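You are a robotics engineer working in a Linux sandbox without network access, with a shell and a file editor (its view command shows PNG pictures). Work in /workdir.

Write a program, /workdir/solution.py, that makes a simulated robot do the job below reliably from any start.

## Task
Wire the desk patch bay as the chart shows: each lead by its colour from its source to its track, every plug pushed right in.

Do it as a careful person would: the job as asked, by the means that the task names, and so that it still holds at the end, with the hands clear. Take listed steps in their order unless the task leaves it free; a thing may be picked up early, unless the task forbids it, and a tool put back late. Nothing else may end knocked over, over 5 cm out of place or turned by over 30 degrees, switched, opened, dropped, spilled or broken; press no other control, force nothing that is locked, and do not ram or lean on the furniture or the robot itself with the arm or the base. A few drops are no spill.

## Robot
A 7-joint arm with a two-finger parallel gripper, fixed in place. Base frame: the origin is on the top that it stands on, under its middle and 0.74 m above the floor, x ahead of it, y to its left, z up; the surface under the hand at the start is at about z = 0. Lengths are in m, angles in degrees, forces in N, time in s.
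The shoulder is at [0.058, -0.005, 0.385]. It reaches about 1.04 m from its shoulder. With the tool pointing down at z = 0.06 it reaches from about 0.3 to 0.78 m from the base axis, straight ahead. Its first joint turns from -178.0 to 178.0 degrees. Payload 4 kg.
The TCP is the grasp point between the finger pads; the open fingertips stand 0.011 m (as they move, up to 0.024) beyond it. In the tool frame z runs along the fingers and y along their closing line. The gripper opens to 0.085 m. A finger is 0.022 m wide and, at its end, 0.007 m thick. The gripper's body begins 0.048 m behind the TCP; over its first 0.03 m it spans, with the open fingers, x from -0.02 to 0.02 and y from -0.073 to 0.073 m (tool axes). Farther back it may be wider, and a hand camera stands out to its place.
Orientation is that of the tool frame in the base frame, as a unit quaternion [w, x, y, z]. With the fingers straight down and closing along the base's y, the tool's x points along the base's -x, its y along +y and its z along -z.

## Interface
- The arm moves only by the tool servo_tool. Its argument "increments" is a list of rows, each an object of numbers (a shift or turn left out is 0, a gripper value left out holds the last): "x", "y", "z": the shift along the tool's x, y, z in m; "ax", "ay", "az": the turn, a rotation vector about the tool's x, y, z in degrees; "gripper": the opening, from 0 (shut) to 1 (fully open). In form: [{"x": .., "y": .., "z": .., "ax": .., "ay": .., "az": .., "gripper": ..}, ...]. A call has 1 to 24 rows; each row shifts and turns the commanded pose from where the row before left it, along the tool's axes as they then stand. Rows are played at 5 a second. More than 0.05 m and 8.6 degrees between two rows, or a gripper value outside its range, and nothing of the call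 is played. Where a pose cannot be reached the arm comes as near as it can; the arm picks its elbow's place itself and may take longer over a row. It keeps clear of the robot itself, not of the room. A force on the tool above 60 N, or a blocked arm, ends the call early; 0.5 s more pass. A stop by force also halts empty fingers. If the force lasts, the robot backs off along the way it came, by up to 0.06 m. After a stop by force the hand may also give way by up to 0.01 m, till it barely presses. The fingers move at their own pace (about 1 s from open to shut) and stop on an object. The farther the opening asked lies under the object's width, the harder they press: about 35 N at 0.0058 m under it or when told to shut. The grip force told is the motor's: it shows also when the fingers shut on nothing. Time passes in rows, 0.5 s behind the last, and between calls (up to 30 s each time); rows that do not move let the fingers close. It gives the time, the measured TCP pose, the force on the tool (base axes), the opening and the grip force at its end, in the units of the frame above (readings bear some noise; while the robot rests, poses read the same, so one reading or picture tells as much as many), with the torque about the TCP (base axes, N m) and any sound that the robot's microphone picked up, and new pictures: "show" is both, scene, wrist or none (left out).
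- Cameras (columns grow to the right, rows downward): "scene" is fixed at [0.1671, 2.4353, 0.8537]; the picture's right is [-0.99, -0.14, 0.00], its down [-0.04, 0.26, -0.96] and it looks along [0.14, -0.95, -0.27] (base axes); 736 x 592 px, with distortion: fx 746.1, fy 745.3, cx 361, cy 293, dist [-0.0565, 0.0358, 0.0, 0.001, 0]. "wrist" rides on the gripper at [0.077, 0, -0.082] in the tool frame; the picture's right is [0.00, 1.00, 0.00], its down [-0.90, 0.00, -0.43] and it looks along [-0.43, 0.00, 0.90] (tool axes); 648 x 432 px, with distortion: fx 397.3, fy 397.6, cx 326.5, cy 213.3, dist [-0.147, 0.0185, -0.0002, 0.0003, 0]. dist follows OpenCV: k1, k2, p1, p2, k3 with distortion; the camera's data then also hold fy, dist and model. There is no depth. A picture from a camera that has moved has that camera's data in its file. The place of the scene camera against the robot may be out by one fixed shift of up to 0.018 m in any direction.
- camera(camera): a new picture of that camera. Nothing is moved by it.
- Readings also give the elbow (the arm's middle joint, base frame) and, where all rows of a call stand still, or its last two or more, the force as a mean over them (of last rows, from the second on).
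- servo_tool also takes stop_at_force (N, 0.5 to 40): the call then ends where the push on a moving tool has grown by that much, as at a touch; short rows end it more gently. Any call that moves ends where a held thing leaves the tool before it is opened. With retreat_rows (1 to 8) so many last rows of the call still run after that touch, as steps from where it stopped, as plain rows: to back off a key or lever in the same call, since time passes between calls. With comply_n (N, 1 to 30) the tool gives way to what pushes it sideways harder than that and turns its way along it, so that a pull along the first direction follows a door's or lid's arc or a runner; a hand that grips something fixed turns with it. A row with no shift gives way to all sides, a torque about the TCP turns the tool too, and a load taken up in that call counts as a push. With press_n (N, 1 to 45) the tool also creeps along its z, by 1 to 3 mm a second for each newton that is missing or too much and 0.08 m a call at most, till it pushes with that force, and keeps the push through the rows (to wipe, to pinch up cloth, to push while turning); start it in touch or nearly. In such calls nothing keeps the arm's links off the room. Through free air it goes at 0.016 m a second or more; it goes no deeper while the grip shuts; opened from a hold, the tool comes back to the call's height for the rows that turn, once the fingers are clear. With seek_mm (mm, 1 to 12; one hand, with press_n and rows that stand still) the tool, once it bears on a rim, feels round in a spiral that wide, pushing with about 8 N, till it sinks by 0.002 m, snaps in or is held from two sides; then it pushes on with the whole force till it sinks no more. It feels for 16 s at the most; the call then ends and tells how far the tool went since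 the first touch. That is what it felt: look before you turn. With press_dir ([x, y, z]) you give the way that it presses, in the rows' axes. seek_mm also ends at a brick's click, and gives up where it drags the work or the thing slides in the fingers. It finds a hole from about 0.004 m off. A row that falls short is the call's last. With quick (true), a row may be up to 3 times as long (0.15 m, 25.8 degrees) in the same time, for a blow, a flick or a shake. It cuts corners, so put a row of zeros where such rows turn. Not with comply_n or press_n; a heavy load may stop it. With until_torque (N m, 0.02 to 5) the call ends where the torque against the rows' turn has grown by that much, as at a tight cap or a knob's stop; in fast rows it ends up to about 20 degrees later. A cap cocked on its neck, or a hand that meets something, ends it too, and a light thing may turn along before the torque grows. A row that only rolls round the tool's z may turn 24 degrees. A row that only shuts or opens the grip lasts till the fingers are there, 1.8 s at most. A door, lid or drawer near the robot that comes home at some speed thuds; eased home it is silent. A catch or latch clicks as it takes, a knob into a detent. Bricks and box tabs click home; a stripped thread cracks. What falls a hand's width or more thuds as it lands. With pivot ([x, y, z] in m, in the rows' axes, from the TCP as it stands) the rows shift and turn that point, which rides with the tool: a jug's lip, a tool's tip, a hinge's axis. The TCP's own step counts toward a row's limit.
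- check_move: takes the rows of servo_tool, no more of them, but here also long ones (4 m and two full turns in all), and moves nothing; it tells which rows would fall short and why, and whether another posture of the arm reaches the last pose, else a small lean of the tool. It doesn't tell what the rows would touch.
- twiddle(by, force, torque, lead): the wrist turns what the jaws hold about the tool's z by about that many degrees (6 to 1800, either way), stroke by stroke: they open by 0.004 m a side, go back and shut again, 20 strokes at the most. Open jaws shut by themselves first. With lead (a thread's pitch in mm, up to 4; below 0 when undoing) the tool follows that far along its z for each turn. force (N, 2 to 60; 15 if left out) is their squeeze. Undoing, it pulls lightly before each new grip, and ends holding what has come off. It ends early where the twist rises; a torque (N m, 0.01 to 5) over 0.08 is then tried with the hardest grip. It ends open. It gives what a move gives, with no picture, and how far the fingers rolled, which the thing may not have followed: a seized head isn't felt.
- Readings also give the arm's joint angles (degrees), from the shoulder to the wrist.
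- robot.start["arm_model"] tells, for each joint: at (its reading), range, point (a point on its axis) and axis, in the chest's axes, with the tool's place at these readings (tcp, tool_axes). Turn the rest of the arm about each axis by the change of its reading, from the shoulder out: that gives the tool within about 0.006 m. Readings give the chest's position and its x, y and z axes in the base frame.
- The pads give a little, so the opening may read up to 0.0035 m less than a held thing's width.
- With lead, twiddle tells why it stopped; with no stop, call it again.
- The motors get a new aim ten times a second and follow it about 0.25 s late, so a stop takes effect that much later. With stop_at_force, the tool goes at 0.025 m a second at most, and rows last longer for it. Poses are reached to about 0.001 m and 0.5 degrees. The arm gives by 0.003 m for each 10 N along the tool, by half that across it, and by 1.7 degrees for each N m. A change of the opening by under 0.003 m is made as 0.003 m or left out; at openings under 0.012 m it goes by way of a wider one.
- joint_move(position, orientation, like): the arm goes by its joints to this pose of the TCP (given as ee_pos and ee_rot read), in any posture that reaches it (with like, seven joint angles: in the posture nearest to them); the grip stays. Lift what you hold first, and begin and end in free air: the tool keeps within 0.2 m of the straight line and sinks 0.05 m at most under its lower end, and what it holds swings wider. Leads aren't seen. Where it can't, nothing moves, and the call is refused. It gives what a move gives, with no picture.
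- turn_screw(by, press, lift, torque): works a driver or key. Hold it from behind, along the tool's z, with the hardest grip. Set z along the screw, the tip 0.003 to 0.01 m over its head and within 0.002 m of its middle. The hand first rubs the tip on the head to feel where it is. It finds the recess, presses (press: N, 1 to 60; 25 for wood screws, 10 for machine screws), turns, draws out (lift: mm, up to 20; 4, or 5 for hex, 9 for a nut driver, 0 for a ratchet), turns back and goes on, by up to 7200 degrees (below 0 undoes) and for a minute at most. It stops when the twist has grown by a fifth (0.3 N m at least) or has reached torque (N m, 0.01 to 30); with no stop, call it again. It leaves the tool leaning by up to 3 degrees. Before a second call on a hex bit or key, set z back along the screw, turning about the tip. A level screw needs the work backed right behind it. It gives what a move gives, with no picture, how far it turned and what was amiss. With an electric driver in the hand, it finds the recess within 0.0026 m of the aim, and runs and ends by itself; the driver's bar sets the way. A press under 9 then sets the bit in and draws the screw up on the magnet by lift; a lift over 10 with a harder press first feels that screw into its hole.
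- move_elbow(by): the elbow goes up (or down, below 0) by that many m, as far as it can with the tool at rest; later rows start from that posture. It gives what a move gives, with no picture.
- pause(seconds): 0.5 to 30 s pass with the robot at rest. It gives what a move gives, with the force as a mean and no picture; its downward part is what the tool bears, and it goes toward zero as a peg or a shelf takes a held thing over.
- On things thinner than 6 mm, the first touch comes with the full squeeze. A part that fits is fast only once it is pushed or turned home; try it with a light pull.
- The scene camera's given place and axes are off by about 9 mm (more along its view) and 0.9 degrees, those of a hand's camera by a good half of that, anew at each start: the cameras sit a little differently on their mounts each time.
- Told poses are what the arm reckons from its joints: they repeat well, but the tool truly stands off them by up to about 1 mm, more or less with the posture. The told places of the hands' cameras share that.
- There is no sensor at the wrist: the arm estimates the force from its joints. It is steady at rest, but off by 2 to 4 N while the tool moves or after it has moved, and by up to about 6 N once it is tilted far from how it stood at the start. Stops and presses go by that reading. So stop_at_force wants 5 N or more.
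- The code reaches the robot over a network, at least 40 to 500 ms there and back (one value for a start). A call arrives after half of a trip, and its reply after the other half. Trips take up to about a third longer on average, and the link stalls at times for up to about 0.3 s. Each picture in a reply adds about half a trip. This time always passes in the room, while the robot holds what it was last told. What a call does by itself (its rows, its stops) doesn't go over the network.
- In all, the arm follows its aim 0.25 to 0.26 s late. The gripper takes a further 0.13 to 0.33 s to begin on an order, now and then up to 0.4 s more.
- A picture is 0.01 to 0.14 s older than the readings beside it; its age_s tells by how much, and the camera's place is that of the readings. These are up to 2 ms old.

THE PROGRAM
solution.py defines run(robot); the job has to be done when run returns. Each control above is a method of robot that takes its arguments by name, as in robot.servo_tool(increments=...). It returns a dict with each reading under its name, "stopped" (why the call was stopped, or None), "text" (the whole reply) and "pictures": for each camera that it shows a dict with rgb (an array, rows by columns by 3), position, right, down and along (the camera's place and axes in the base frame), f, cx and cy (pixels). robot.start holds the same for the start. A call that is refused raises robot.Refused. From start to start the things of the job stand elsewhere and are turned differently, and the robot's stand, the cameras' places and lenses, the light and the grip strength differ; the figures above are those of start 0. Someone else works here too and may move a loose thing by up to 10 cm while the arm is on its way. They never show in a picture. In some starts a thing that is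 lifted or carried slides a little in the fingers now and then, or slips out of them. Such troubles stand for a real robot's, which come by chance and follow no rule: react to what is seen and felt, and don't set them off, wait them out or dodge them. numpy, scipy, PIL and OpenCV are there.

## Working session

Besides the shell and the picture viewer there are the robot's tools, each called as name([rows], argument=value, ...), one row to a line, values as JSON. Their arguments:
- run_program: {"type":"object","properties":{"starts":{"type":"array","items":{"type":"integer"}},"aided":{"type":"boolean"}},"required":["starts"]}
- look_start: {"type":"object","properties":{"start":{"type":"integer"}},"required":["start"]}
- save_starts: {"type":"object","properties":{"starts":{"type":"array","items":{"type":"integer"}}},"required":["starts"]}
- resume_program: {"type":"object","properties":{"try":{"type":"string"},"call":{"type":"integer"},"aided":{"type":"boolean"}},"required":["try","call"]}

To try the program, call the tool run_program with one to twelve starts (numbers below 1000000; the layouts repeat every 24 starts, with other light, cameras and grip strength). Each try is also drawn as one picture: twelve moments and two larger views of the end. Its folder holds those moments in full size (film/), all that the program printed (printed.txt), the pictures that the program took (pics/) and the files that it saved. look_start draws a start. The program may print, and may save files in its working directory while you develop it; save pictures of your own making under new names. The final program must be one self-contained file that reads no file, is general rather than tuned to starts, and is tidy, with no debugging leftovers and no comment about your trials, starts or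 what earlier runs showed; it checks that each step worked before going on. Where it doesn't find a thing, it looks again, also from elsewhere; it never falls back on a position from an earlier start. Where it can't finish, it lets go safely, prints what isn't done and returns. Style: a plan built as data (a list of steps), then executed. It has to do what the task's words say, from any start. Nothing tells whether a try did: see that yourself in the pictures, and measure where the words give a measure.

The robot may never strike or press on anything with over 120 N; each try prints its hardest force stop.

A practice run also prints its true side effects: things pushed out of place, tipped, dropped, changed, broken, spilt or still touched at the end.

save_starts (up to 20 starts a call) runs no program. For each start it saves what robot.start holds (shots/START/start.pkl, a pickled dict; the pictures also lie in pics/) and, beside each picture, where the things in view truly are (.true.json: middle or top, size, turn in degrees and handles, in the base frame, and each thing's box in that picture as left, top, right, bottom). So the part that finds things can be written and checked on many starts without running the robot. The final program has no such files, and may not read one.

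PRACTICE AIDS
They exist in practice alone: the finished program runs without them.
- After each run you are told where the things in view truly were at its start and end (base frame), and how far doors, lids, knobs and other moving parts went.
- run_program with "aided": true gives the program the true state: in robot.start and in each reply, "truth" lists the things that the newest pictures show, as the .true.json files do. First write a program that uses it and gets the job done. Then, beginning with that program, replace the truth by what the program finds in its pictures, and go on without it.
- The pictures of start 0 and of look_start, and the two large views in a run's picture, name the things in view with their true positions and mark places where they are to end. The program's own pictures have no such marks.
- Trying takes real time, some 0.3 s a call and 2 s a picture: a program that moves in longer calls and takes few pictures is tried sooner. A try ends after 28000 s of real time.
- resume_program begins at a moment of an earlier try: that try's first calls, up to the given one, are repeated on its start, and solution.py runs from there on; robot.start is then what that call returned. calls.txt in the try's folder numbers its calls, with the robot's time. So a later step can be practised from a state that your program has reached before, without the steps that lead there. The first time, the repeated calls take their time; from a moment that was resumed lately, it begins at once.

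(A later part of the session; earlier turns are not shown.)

```bash
cd /workdir && cat trace.py build.sh ev.sh lg.sh dev.py lay.py ed.py; cat e4.py; cat src/d_chart.py
```

```text
# ---- development tracing
import pickle,time,traceback,functools
LOG=open('log.txt','w')
np.set_printoptions(precision=4,suppress=True,linewidth=170)
STATE={'t':0,'calls':0,'truth':[]}
def log(*a): print('%6.1f #%d'%(STATE['t'],STATE['calls']),*a,file=LOG,flush=True)
VIEWS=[]
def short(x):
    if isinstance(x,Plug): return 'Plug(%s %s %.2f)'%(np.round(x.middle,4),np.round(x.way,2),x.score)
    if isinstance(x,Grip): return 'Grip(%s a%d%s c%.1f %s)'%('cable' if x.radius<.004 else '',x.angle,'f'*x.flip,x.cost,short(x.plug))
    if isinstance(x,Pose): return 'Pose(%s z%s)'%(np.round(x.p,3),np.round(x.R[:,2],2))
    if isinstance(x,View): return 'V%d'%x.number
    if isinstance(x,(list,tuple)): return '['+', '.join(short(y) for y in x[:3])+(' ..%d'%len(x) if len(x)>3 else '')+']'
    if isinstance(x,np.ndarray): return str(np.round(x,3))
    if isinstance(x,float): return '%.4g'%x
    return str(x)[:80]
def hook(cls,name,after=None,before=True):
    f=getattr(cls,name)
    @functools.wraps(f)
    def g(self,*a,**k):
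        if before: log('>',name,*map(short,a),k or '')
        t=time.process_time()
        try: r=f(self,*a,**k)
        except Halted as e:
            if not hasattr(e,'told'):
                e.told=1;log('!',name,e);dump()
            raise
        if after: after(self,r,a,time.process_time()-t)
        return r
    setattr(cls,name,g)
def pdir(t):
    s=np.sin(np.radians(t['tilt']));return heading(np.float64(t['yaw']-90))*s-UP*np.cos(np.radians(t['tilt']))
def err(p,colour):
    T=[t for t in STATE['truth'] if t['name']==colour+' plug']
    if not T: return ''
    t=min(T,key=lambda t:np.linalg.norm(p.at(.012)-t['centre']))
    return 'err %s tilt %d/%d'%(np.round((p.at(.012)-t['centre'])*1000,1),between(p.way,-UP),t['tilt'])
def dump():
    j=STATE.get('job')
    if not j or not j.planner: return
    h=j.holding
    pickle.dump(dict(pose=(j.arm.pose.p,j.arm.pose.R),gap=j.arm.gap,angles=j.arm.angles,pegs=j.room.pegs,cords=j.room.cords,taken=j.planner.taken,fan=j.planner.fan,nviews=len(VIEWS),wiring=j.wiring,
        holding=h and (h[0],h[1].held.middle,h[1].held.way)),open('state%d.pkl'%STATE['calls'],'wb'))
_init=Job.__init__
def __init(s,r): _init(s,r);STATE['job']=s
Job.__init__=__init
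class Spy:
    def __init__(s,r): s.r=r;s.Refused=r.Refused;s.start=r.start
    def __getattr__(s,n):
        f=getattr(s.r,n)
        def g(**k):
            STATE['calls']+=1
            r=f(**k)
            STATE['t']=r.get('time_s',STATE['t']);STATE['reply']=r
            if r.get('truth'): STATE['truth']=r['truth']
            if r.get('stopped'): log('STOP',r['stopped'][:70],r['ee_pos'],r['wrist_force'])
            if r.get('sound'): log('SOUND',r['sound'])
            if n=='check_move' and 'every row is in reach' not in r['text']: log('check:',r['text'][:110].replace('\n',' '))
            if n=='joint_move': log('joint_move',r['joint angles'])
            return r
        return g
def _look(self,v,a,t): v.number=len(VIEWS);VIEWS.append(dict(told=(v.told.p,v.told.R),tool=(v.tool.p,v.tool.R),gap=v.gap,png=cv2.imencode('.png',v.image)[1].tobytes()));log('view',len(VIEWS)-1,np.round(v.camera.p,2))
hook(Arm,'look',_look,False)
for n in ('first_end','second_end','fetch','take','insert','find_the_bay','read_the_chart','survey_the_table','put_down','straighten'): hook(Job,n)
hook(Job,'measure_the_bay',lambda s,r,a,t:log('bay',s.bay.p,bearing(s.bay.R[:,0]),s.arm.lens.mount.p,s.wiring))
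hook(Job,'press',lambda s,r,a,t:log('pressed',a,s.arm.pose.p,s.arm.force,s.arm.gap),False)
hook(Job,'checked',lambda s,r,a,t:log('checked',short(r.plug),err(r.plug,a[0]) if r.radius>.004 else ''),False)
hook(Sight,'plugs',lambda s,r,a,t:log('plugs',a[1],[short(p)+err(p,a[1]) for p in r]),False)
HELD=[]
def _held(s,r,a,t):
    c=s.holding[0];w=r.moved(s.arm.pose);log('in hand',short(r),s.arm.gap,err(w,c))
    HELD.append((len(VIEWS)-1,c,r.middle,r.way,[t for t in STATE['truth'] if t['name']==c+' plug']))
hook(Job,'measure_held',_held,False)
hook(Job,'find',lambda s,r,a,t:log('found',a[0],[(s.bay.into(p.middle).round(3).tolist(),round(float(wrap(bearing(p.way)-bearing(-s.bay.R[:,1]))))) for p in r[0]]),False)
_sp=stands_proud
def stands_proud(v,m):
    r=_sp(v,m);T=[t for t in STATE['truth'] if t['name'].endswith('plug') and np.linalg.norm(flat(t['centre']-m))<.01]
    log('proud %.1f'%(r*1000),[t['centre'][2] for t in T]);return r
hook(Planner,'to_second',lambda s,r,a,t:log('to second',[(round(float(x[0]),1),x[1].angle,round(wrap(bearing(x[2])-bearing(s.bay.R[:,0])))) for x in r],'%.1fs'%t),False)
hook(Room,'travel',lambda s,r,a,t:r or log('travel failed',short(a[0])),False)
hook(Planner,'rests',lambda s,r,a,t:log('rests',[(round(float(c),1),round(wrap(bearing(p.way)-bearing(-s.back)))) for c,p in r],'%.1fs'%t),False)
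hook(Planner,'lanes',lambda s,r,a,t:log('lanes',len(r),short(r[:1]),'%.1fs'%t),False)
hook(Planner,'any_grips',lambda s,r,a,t:log('any grips',len(a[1]),short(r),'%.1fs'%t),False)
hook(Sight,'cable',lambda s,r,a,t:CORDS.append((a[1],r,[v.number for v in a[0]])),False)
CORDS=[]
hook(Planner,'spread_fan',lambda s,r,a,t:log('fan',list(map(float,s.fan.values())),'%.1fs'%t),False)
hook(Job,'survey_the_cables',lambda s,r,a,t:dump(),False)
_run=run
def run(robot):
    try: _run(Spy(robot))
    except Exception: log(traceback.format_exc()[-300:])
    finally:
        pickle.dump((CORDS,HELD),open('cords.pkl','wb'))
        pickle.dump(VIEWS,open('views.pkl','wb'))
#!/bin/bash
# usage: build.sh [extra files]  -> solution.py
cat src/[a-y]_*.py > core.py
cat core.py "$@" > solution.py
python3 -m py_compile solution.py
#!/bin/bash
# one line per step: failures only
for s in "$@"; do f=$(ls -d runs/*_start$s/log.txt | tail -1); echo == $f
python3 - $f <<'P'
import sys,re
out=[];last=None
for l in open(sys.argv[1]):
    m=re.match(r' *([\d.]+) #(\d+) (.*)',l)
    if not m:
        if 'Error' in l or 'line' in l: out.append('\n'+l.strip()[:150])
        continue
    n,t=m[2],m[3]
    if re.match(r'> (first_end|second_end|mend)',t): w=t.split();out.append('\n#%s %s %s:'%(n,w[1][0:3],w[2]))
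    elif re.match(r'> (fetch|straighten|nudge|pull|sweep|clear)',t): out.append(' '+t.split()[1])
    elif t[0]=="!" and len(t.split())>2:
        msg=t.split(' ',2)[2][:70]
        out.append(' [#%s %s]'%(n,msg))
    elif t.startswith('STOP') and 'force on the tool changed' in t: out.append(' seek')
    elif t.startswith('STOP') and 'it sank' not in t: out.append(' STOP#%s(%s)'%(n,t.split(':',1)[-1][1:40]))
    elif t.startswith('SOUND'): out.append(' '+t[:40])
    elif t.startswith('proud'): out.append(' p'+t.split()[1])
seen=set()
for line in ''.join(out).split('\n'):
    k=re.sub(r'#\d+|red|yellow|green|blue|white|orange','',line)
    if '[' in k and k in seen: continue
    seen.add(k)
    if line: print(line)
P
done
#!/bin/bash
# usage: lg.sh [start] -> condensed log of the last run of that start
f=$(ls -d runs/*_start${1:-*}/log.txt | tail -1); echo $f
grep -v ' view ' $f | awk '/survey_the_table/{s=1} /first_end/{s=0} !s' | cut -c1-${W:-200}
from core import *
import pickle,glob,os,time
from mont import mont
np.set_printoptions(precision=4,suppress=True,linewidth=170)
def lastrun(k=-1): return sorted(glob.glob('/workdir/runs/*/'))[k]
def startof(d): return int(d.rstrip('/').split('start')[-1].split('_')[0])
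def load(d,err=None):
    s=pickle.load(open(f'/workdir/shots/{startof(d)%24}/start.pkl','rb'))
    class R: start=s
    arm=Arm(R);V=[]
    for x in pickle.load(open(d+'views.pkl','rb')):
        v=View.__new__(View);v.lens=arm.lens;v.told=Pose(*x['told']);v.tool=Pose(*x['tool']);v.gap=x['gap'];v.image=x['rgb'] if 'rgb' in x else cv2.imdecode(np.frombuffer(x['png'],np.uint8),1);v.grey=v.rgb.mean(2);v.layers={};V.append(v)
    return arm,V
def tri(vs,px):
    A=np.zeros((3,3));b=np.zeros(3)
    for v,p in zip(vs,px):
        r=unit(v.rays(np.array(p,float)));M=np.eye(3)-np.outer(r,r);A+=M;b+=M@v.camera.p
    return np.linalg.solve(A,b)
def bgr(v): return v.rgb[...,::-1].astype(np.uint8).copy()
def world(d,first=3):
    """rebuilds calibration, sight, planner from a run's views"""
    arm,V=load(d)
    import re
    L=open(d+'log.txt').read()
    idx=lambda name:int(re.search(r'view (\d+)',L[L.index('> '+name):]).group(1))
    a,b=idx('measure_the_bay'),idx('survey_the_table')
    fr=[f for f in map(find_bay,V[:a]) if f][0]
    fr=facing_front(calibrate(arm.lens,V[:a],fr)[0],V[:a])
    ch=find_chart(V[a-1],fr)
    if not ch or not read_chart(V[a-1],ch[1],table_grey(V[:a],fr)): fr=Pose(fr.p,turn(UP,180)@fr.R);ch=find_chart(V[a-1],fr);print('flipped',d)
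    grey=table_grey(V[:a],fr)
    fr,n=calibrate(arm.lens,V[a:b],fr)
    room=Room(arm);room.solids.update(chart_solids(ch[0]),**bay_solids(fr))
    sight=Sight(fr,room,grey);room.front=-fr.R[:,1]
    return arm,V,room,sight,Planner(room,sight)
def lastof(s,pre=''): return sorted(glob.glob(f'/workdir/runs/{pre}*_start{s}/'))[-1]
def state(d,n):
    arm,V,room,sight,pl=world(d)
    S=pickle.load(open(d+'state%d.pkl'%n,'rb'))
    arm.pose=Pose(*S['pose']);arm.gap=S['gap'];arm.angles=S['angles'];room.pegs.update(S['pegs']);pl.fan=S.get('fan');room.cords=S['cords'];pl.taken=S['taken']
    return arm,V[:S['nviews']],room,sight,pl,S
# builds layouts.pkl: per start the bay, chart solids, plugs (own detection) from recorded runs
from dev import *
import dev,re,json
def world2(d):
    arm,V=load(d);L=open(d+'log.txt').read()
    idx=lambda name:int(re.search(r'view (\d+)',L[L.index('> '+name):]).group(1))
    m=re.search(r' bay \[(.*?)\] (\S+)',L);fr=level_frame(np.array(m[1].split(),float),float(m[2]))
    a=idx('measure_the_bay');b=int(re.search(r'view (\d+)',L[m.end():]).group(1))
    fr,n=calibrate(arm.lens,V[a:b],fr);ch=find_chart(V[a-1],fr) or (Pose(flat(fr.out((0,.32,0))),fr.R),)
    room=Room(arm);room.solids.update(chart_solids(ch[0]),**bay_solids(fr))
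    return arm,V,room,Sight(fr,room,table_grey(V[:a],fr)),ch[0],b
if __name__=='__main__':
  out={}
  for s in range(24):
    ds=[d for d in sorted(glob.glob(f'runs/*_start{s}/')) if os.path.exists(d+'views.pkl') and ' bay [' in open(d+'log.txt').read() and d[5:8] in('019','023','026','027')]
    if not ds: continue
    d=ds[-1];arm,V,room,sight,ch,b=world2(d)
    T=[t for n in ('scene','wrist') for t in json.load(open(f'shots/{s}/pics/000_{n}.true.json'))['things']]
    P={}
    for c in COLOURS:
        tr=list({tuple(t['centre']):t for t in T if t['name']==c+' plug'}.values())
        ps=[Plug(np.array(t['centre'])-.012*heading(np.float64(t['yaw']-90)),heading(np.float64(t['yaw']-90))) for t in tr]
        ps=[p if p.way@sight.bay.R[:,1]<0 else Plug(p.at(.024),-p.way) for p in ps]
        if len(ps)<2: ps=sight.plugs(V[b:b+3],c)
        P[c]=[(p.middle,p.way) for p in ps]
    out[s]=dict(d=d,bay=(sight.bay.p,sight.bay.R),chart=(ch.p,ch.R),plugs=P,b=b);del V
  pickle.dump(out,open('layouts.pkl','wb'))
def sub(f,a,b,n=1):
    f='/workdir/src/'+f;s=open(f).read();assert a in s,(f,a);open(f,'w').write(s.replace(a,b,n))
def span(f,a,b,new):
    f='/workdir/src/'+f;s=open(f).read();i=s.index(a);j=s.index(b,i) if b else len(s);open(f,'w').write(s[:i]+new+s[j:])

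def _run(robot):
    job=Job(robot);arm=job.arm;room=job.room
    for step in (job.find_the_bay, job.read_the_chart, job.measure_the_bay): step()
    bay=job.bay;pl=job.planner
    m=np.sign(bay.into(arm.joints.shoulder)[0])
    H=lambda d:(heading(np.float64(d))*[m,1,1])@bay.R.T
    views=job.look_over_table()
    S=1 if int(robot.start['pictures']['wrist']['rgb'].sum())%2 else -1
    S=SFORCE or S
    opts=[]
    for colour in COLOURS:
        plugs=job.sight.plugs(views,colour,job.is_loose)
        if len(plugs)==2:
            a,b=plugs
            if np.cross(-a.way,b.middle-a.middle)[2]*m*S<0: a,b=b,a
            g=pl.plug_grips(a,views,(35,40,45))
            if g: opts.append((g[0].cost+3*(colour=='white'),colour,np.mean([p.middle for p in plugs],0)))
    _,colour,place=min(opts,key=lambda o:o[0])
    job.last_seen[colour]=place
    for _ in range(3):
        try:
            plugs,views=job.find(colour)
            a,b=plugs
            if np.cross(-a.way,b.middle-a.middle)[2]*m*S<0: a,b=b,a
            for g in pl.plug_grips(a,views,(35,40,45)):
                if job.take(colour,g,views,[g.lifted]): break
            break
        except (Halted,ValueError): job.let_go()
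    arm.move([job.holding[1].lifted])
    held=job.measure_held(2.0)
    log('R hand',S,'mirror',m,colour,bay.into(arm.joints.shoulder))
    def where(tag):
        r=arm.servo([{}]*3,show='both')
        _look(arm,View(arm.lens,r['pictures']['wrist'],arm.pose,arm.gap),0,0)
        T=[t for t in r['truth'] if t['name']==colour+' plug']
        me=arm.pose.out(held.at(.012));T=[t for t in T if np.linalg.norm(t['centre']-me)>.015]
        if not T: return log('R',tag,'unseen')
        t=T[0];c=(np.array(t['centre'])-flat(mouth))@bay.R*[m,1,1];w=pdir(t)@bay.R*[m,1,1]
        log('R',tag,'r%d D%d z%d h%d t%d'%(np.linalg.norm(c[:2])*1000,bearing(c)%360,c[2]*1000,bearing(w)%360,t['tilt']),'v%d'%(len(VIEWS)-1))
    last=None;f1=255
    for (row,col),Y,d,lean in itertools.product(((0,2),(1,3)),(0,50,100,150) if S<0 else (-60,0,75,150),(-10,25),(45,70)):
        mouth=bay.out(SOCKETS[row,col if m>0 else 5-col]);th=f1+Y
        p0=flat(mouth)+H(f1+d)*.24-H(th)*(.11+(lean-45)*.0012)
        dz=(lean-45)*.0008
        path=room.eased([upright(held,H(th),p0+UP*(.32+dz),lean),upright(held,H(th),p0+UP*.25,lean),upright(held,H(th),p0+UP*(.12+dz/2),lean),
            upright(held,H((th+f1)/2),(p0+flat(mouth))/2+UP*.105,lean*.75)])+[upright(held,H(f1),mouth+UP*.045),upright(held,H(f1),mouth+UP*.012)]
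        if last is None:
            if not room.travel(path[0],path[1:],0.25): log('R no way');continue
        else:
            arm.move(last[-2:-4:-1]+[last[0]]+room.arc(last[0],path[0],False)[:-1]+path[:1],step=.03)
        arm.servo([{}]*12)
        arm.move(path[1:],step=.015,angle=6);last=path
        where('%s Y%d d%d l%d'%('TS'[row],Y,d,lean))
SFORCE=0

# ---------------------------------------------------------------- the chart

HUES = {"red": 2.0, "orange": 24.0, "yellow": 48.0, "green": 126.0, "blue": 223.0}
COLOURS = [*HUES, "white"]
CHART_LEAN = Pose(UP * 0.17, turn((1, 0, 0), 60))
DISCS = CHART_LEAN.out(SOCKETS * [0.062 / PITCH, 0.073 / ROW_GAP, 0.0])


def opened(image, width):
    """The image without the bright things that are narrower than width."""
    shape = cv2.MORPH_ELLIPSE if width < 20 else cv2.MORPH_RECT
    return cv2.morphologyEx(image, cv2.MORPH_OPEN, cv2.getStructuringElement(shape, (width, width)))


def find_chart(view, bay):
    """The chart's level frame behind the bay and the pixels of its twelve discs, or None."""
    value = cv2.GaussianBlur(view.rgb.max(2), (0, 0), 0.8)
    spots = (opened(value, 9) > 1.4 * opened(value, 31) + 5).astype(np.uint8)
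    _, _, stats, centres = cv2.connectedComponentsWithStats(spots)
    centres = centres[stats[:, cv2.CC_STAT_AREA] < 900]
    if len(centres) < 12:
        return None
    tree = cKDTree(centres)
    feet = flat(level_grid(bay, np.arange(-0.25, 0.25, 0.006), np.arange(0.15, 0.5, 0.006)))
    feet, best, least = feet.reshape(-1, 3), None, np.inf
    for yaw in bearing(bay.R[:, 0]) + np.arange(-36.0, 37.0, 3.0):
        pixels = view.pixels(feet[:, None, None] + DISCS @ turn(UP, yaw).T)
        misses = np.minimum(tree.query(pixels, distance_upper_bound=14)[0], 14).mean((1, 2))
        if misses.min() < least:
            best, least = [*feet[misses.argmin()], yaw], misses.min()

    def misfit(v):
        pixels = view.pixels(level_frame(v[:3], v[3]).out(DISCS))
        return (pixels - centres[tree.query(pixels)[1]]).ravel()

    fit = least_squares(misfit, best, loss="soft_l1", x_scale="jac")
    if np.abs(fit.fun).max() > 5:
        return None
    frame = level_frame(flat(fit.x[:3]), fit.x[3])
    return frame, centres[tree.query(view.pixels(level_frame(fit.x[:3], fit.x[3]).out(DISCS)))[1]]


def read_chart(view, discs, grey):
    """For each colour its columns (track, source), or None if a disc's colour is unclear."""
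    rgb = sample(cv2.blur(view.rgb, (3, 3)), discs) / grey
    hue, strength, _ = np.moveaxis(cv2.cvtColor(rgb.astype(np.float32), cv2.COLOR_RGB2HSV), -1, 0)
    costs = np.stack([np.abs(wrap(hue - h)) / 20 + (strength < 0.3) for h in HUES.values()]
                     + [strength / 0.3], 1)
    columns = [linear_sum_assignment(cost)[1] for cost in costs]
    if max(cost[range(6), column].max() for cost, column in zip(costs, columns)) > 1:
        return None
    return dict(zip(COLOURS, np.transpose(columns).tolist()))


def chart_solids(frame):
    return {"chart": Box((-0.21, -0.19, -0.02), (0.21, 0.12, 0.003), frame @ CHART_LEAN),
            "easel": Box((-0.16, -0.125, 0.0), (0.16, 0.1, 0.03), frame)}
```

View /workdir/start0/pics/000_scene.png

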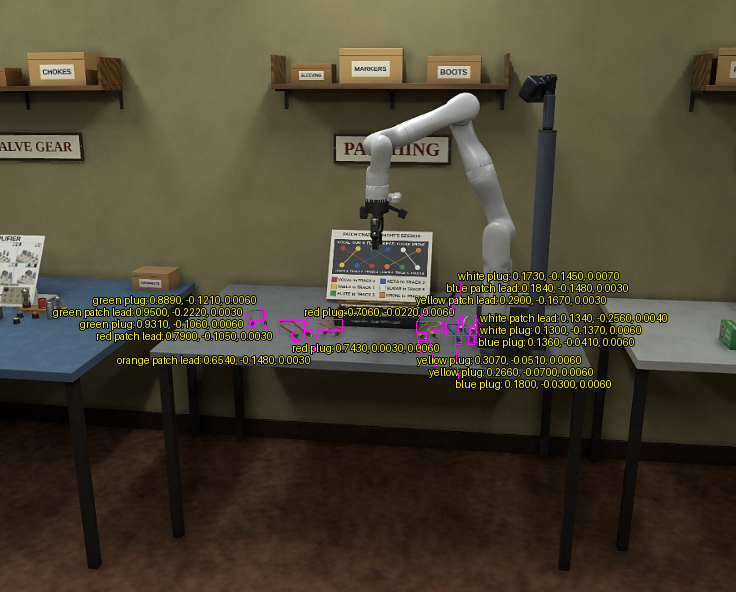

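```bash
cd /workdir && cat t27.py; ls v | head -50; ls runs | tail -30; python3 t27.py >/dev/null 2>&1; ls -t v | head -3
```

```text
from dev import *
L=pickle.load(open('layouts.pkl','rb'));ims=[]
C=dict(red=(0,0,255),orange=(0,140,255),yellow=(0,220,220),green=(0,160,0),blue=(255,80,0),white=(150,150,150))
for s,l in L.items():
    bay=Pose(*l['bay']);sh=bay.into([.058,-.005,0]);m=np.sign(sh[0])
    im=np.full((190,300,3),255,np.uint8)
    px=lambda p:tuple(np.int32([150+bay.into(p)[0]*m*230,70-bay.into(p)[1]*230]).tolist())
    poly=lambda P,c:cv2.polylines(im,[np.array([px(p) for p in P])],True,c,1)
    poly(bay.out([(-.153,-.069,0),(.153,-.069,0),(.153,.069,0),(-.153,.069,0)]),0);poly([(-.15,-.22,0),(.12,-.22,0),(.12,.22,0),(-.15,.22,0)],0)
    poly(Pose(*l['chart']).out([(-.21,-.1,0),(.21,-.1,0),(.21,.07,0),(-.21,.07,0)]),(128,0,128));cv2.circle(im,px([.058,-.005,0]),3,0,-1)
    for c,ps in l['plugs'].items():
        for mid,w in ps: cv2.line(im,px(mid+w*.048),px(mid-w*.02),C[c],3);cv2.line(im,px(mid),px(mid-w*.16),C[c],1)
    cv2.putText(im,'%d %+d (%.2f,%.2f)'%(s,m,sh[0]*m,sh[1]),(3,185),0,.45,0,1);ims.append(cv2.copyMakeBorder(im,1,1,1,1,0))
cv2.imwrite('v/a.png',mont(ims,5))
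a.png
b.png
c0.png
c10.png
held.pkl
m0.png
m1.png
m2.png
o1.txt
o2.txt
r1.txt
r8.txt
s0.png
s1.png
023_start10
023_start2
023_start4
023_start5
023_start7
023_start8
024_start0
024_start1
024_start4
025_start1
025_start8
026_start0
026_start1
026_start2
026_start5
026_start7
026_start8
027_start12
027_start13
027_start14
027_start15
027_start16
027_start17
027_start18
027_start19
027_start20
027_start21
027_start22
027_start23
028_start21
a.png
r8.txt
r1.txt
```

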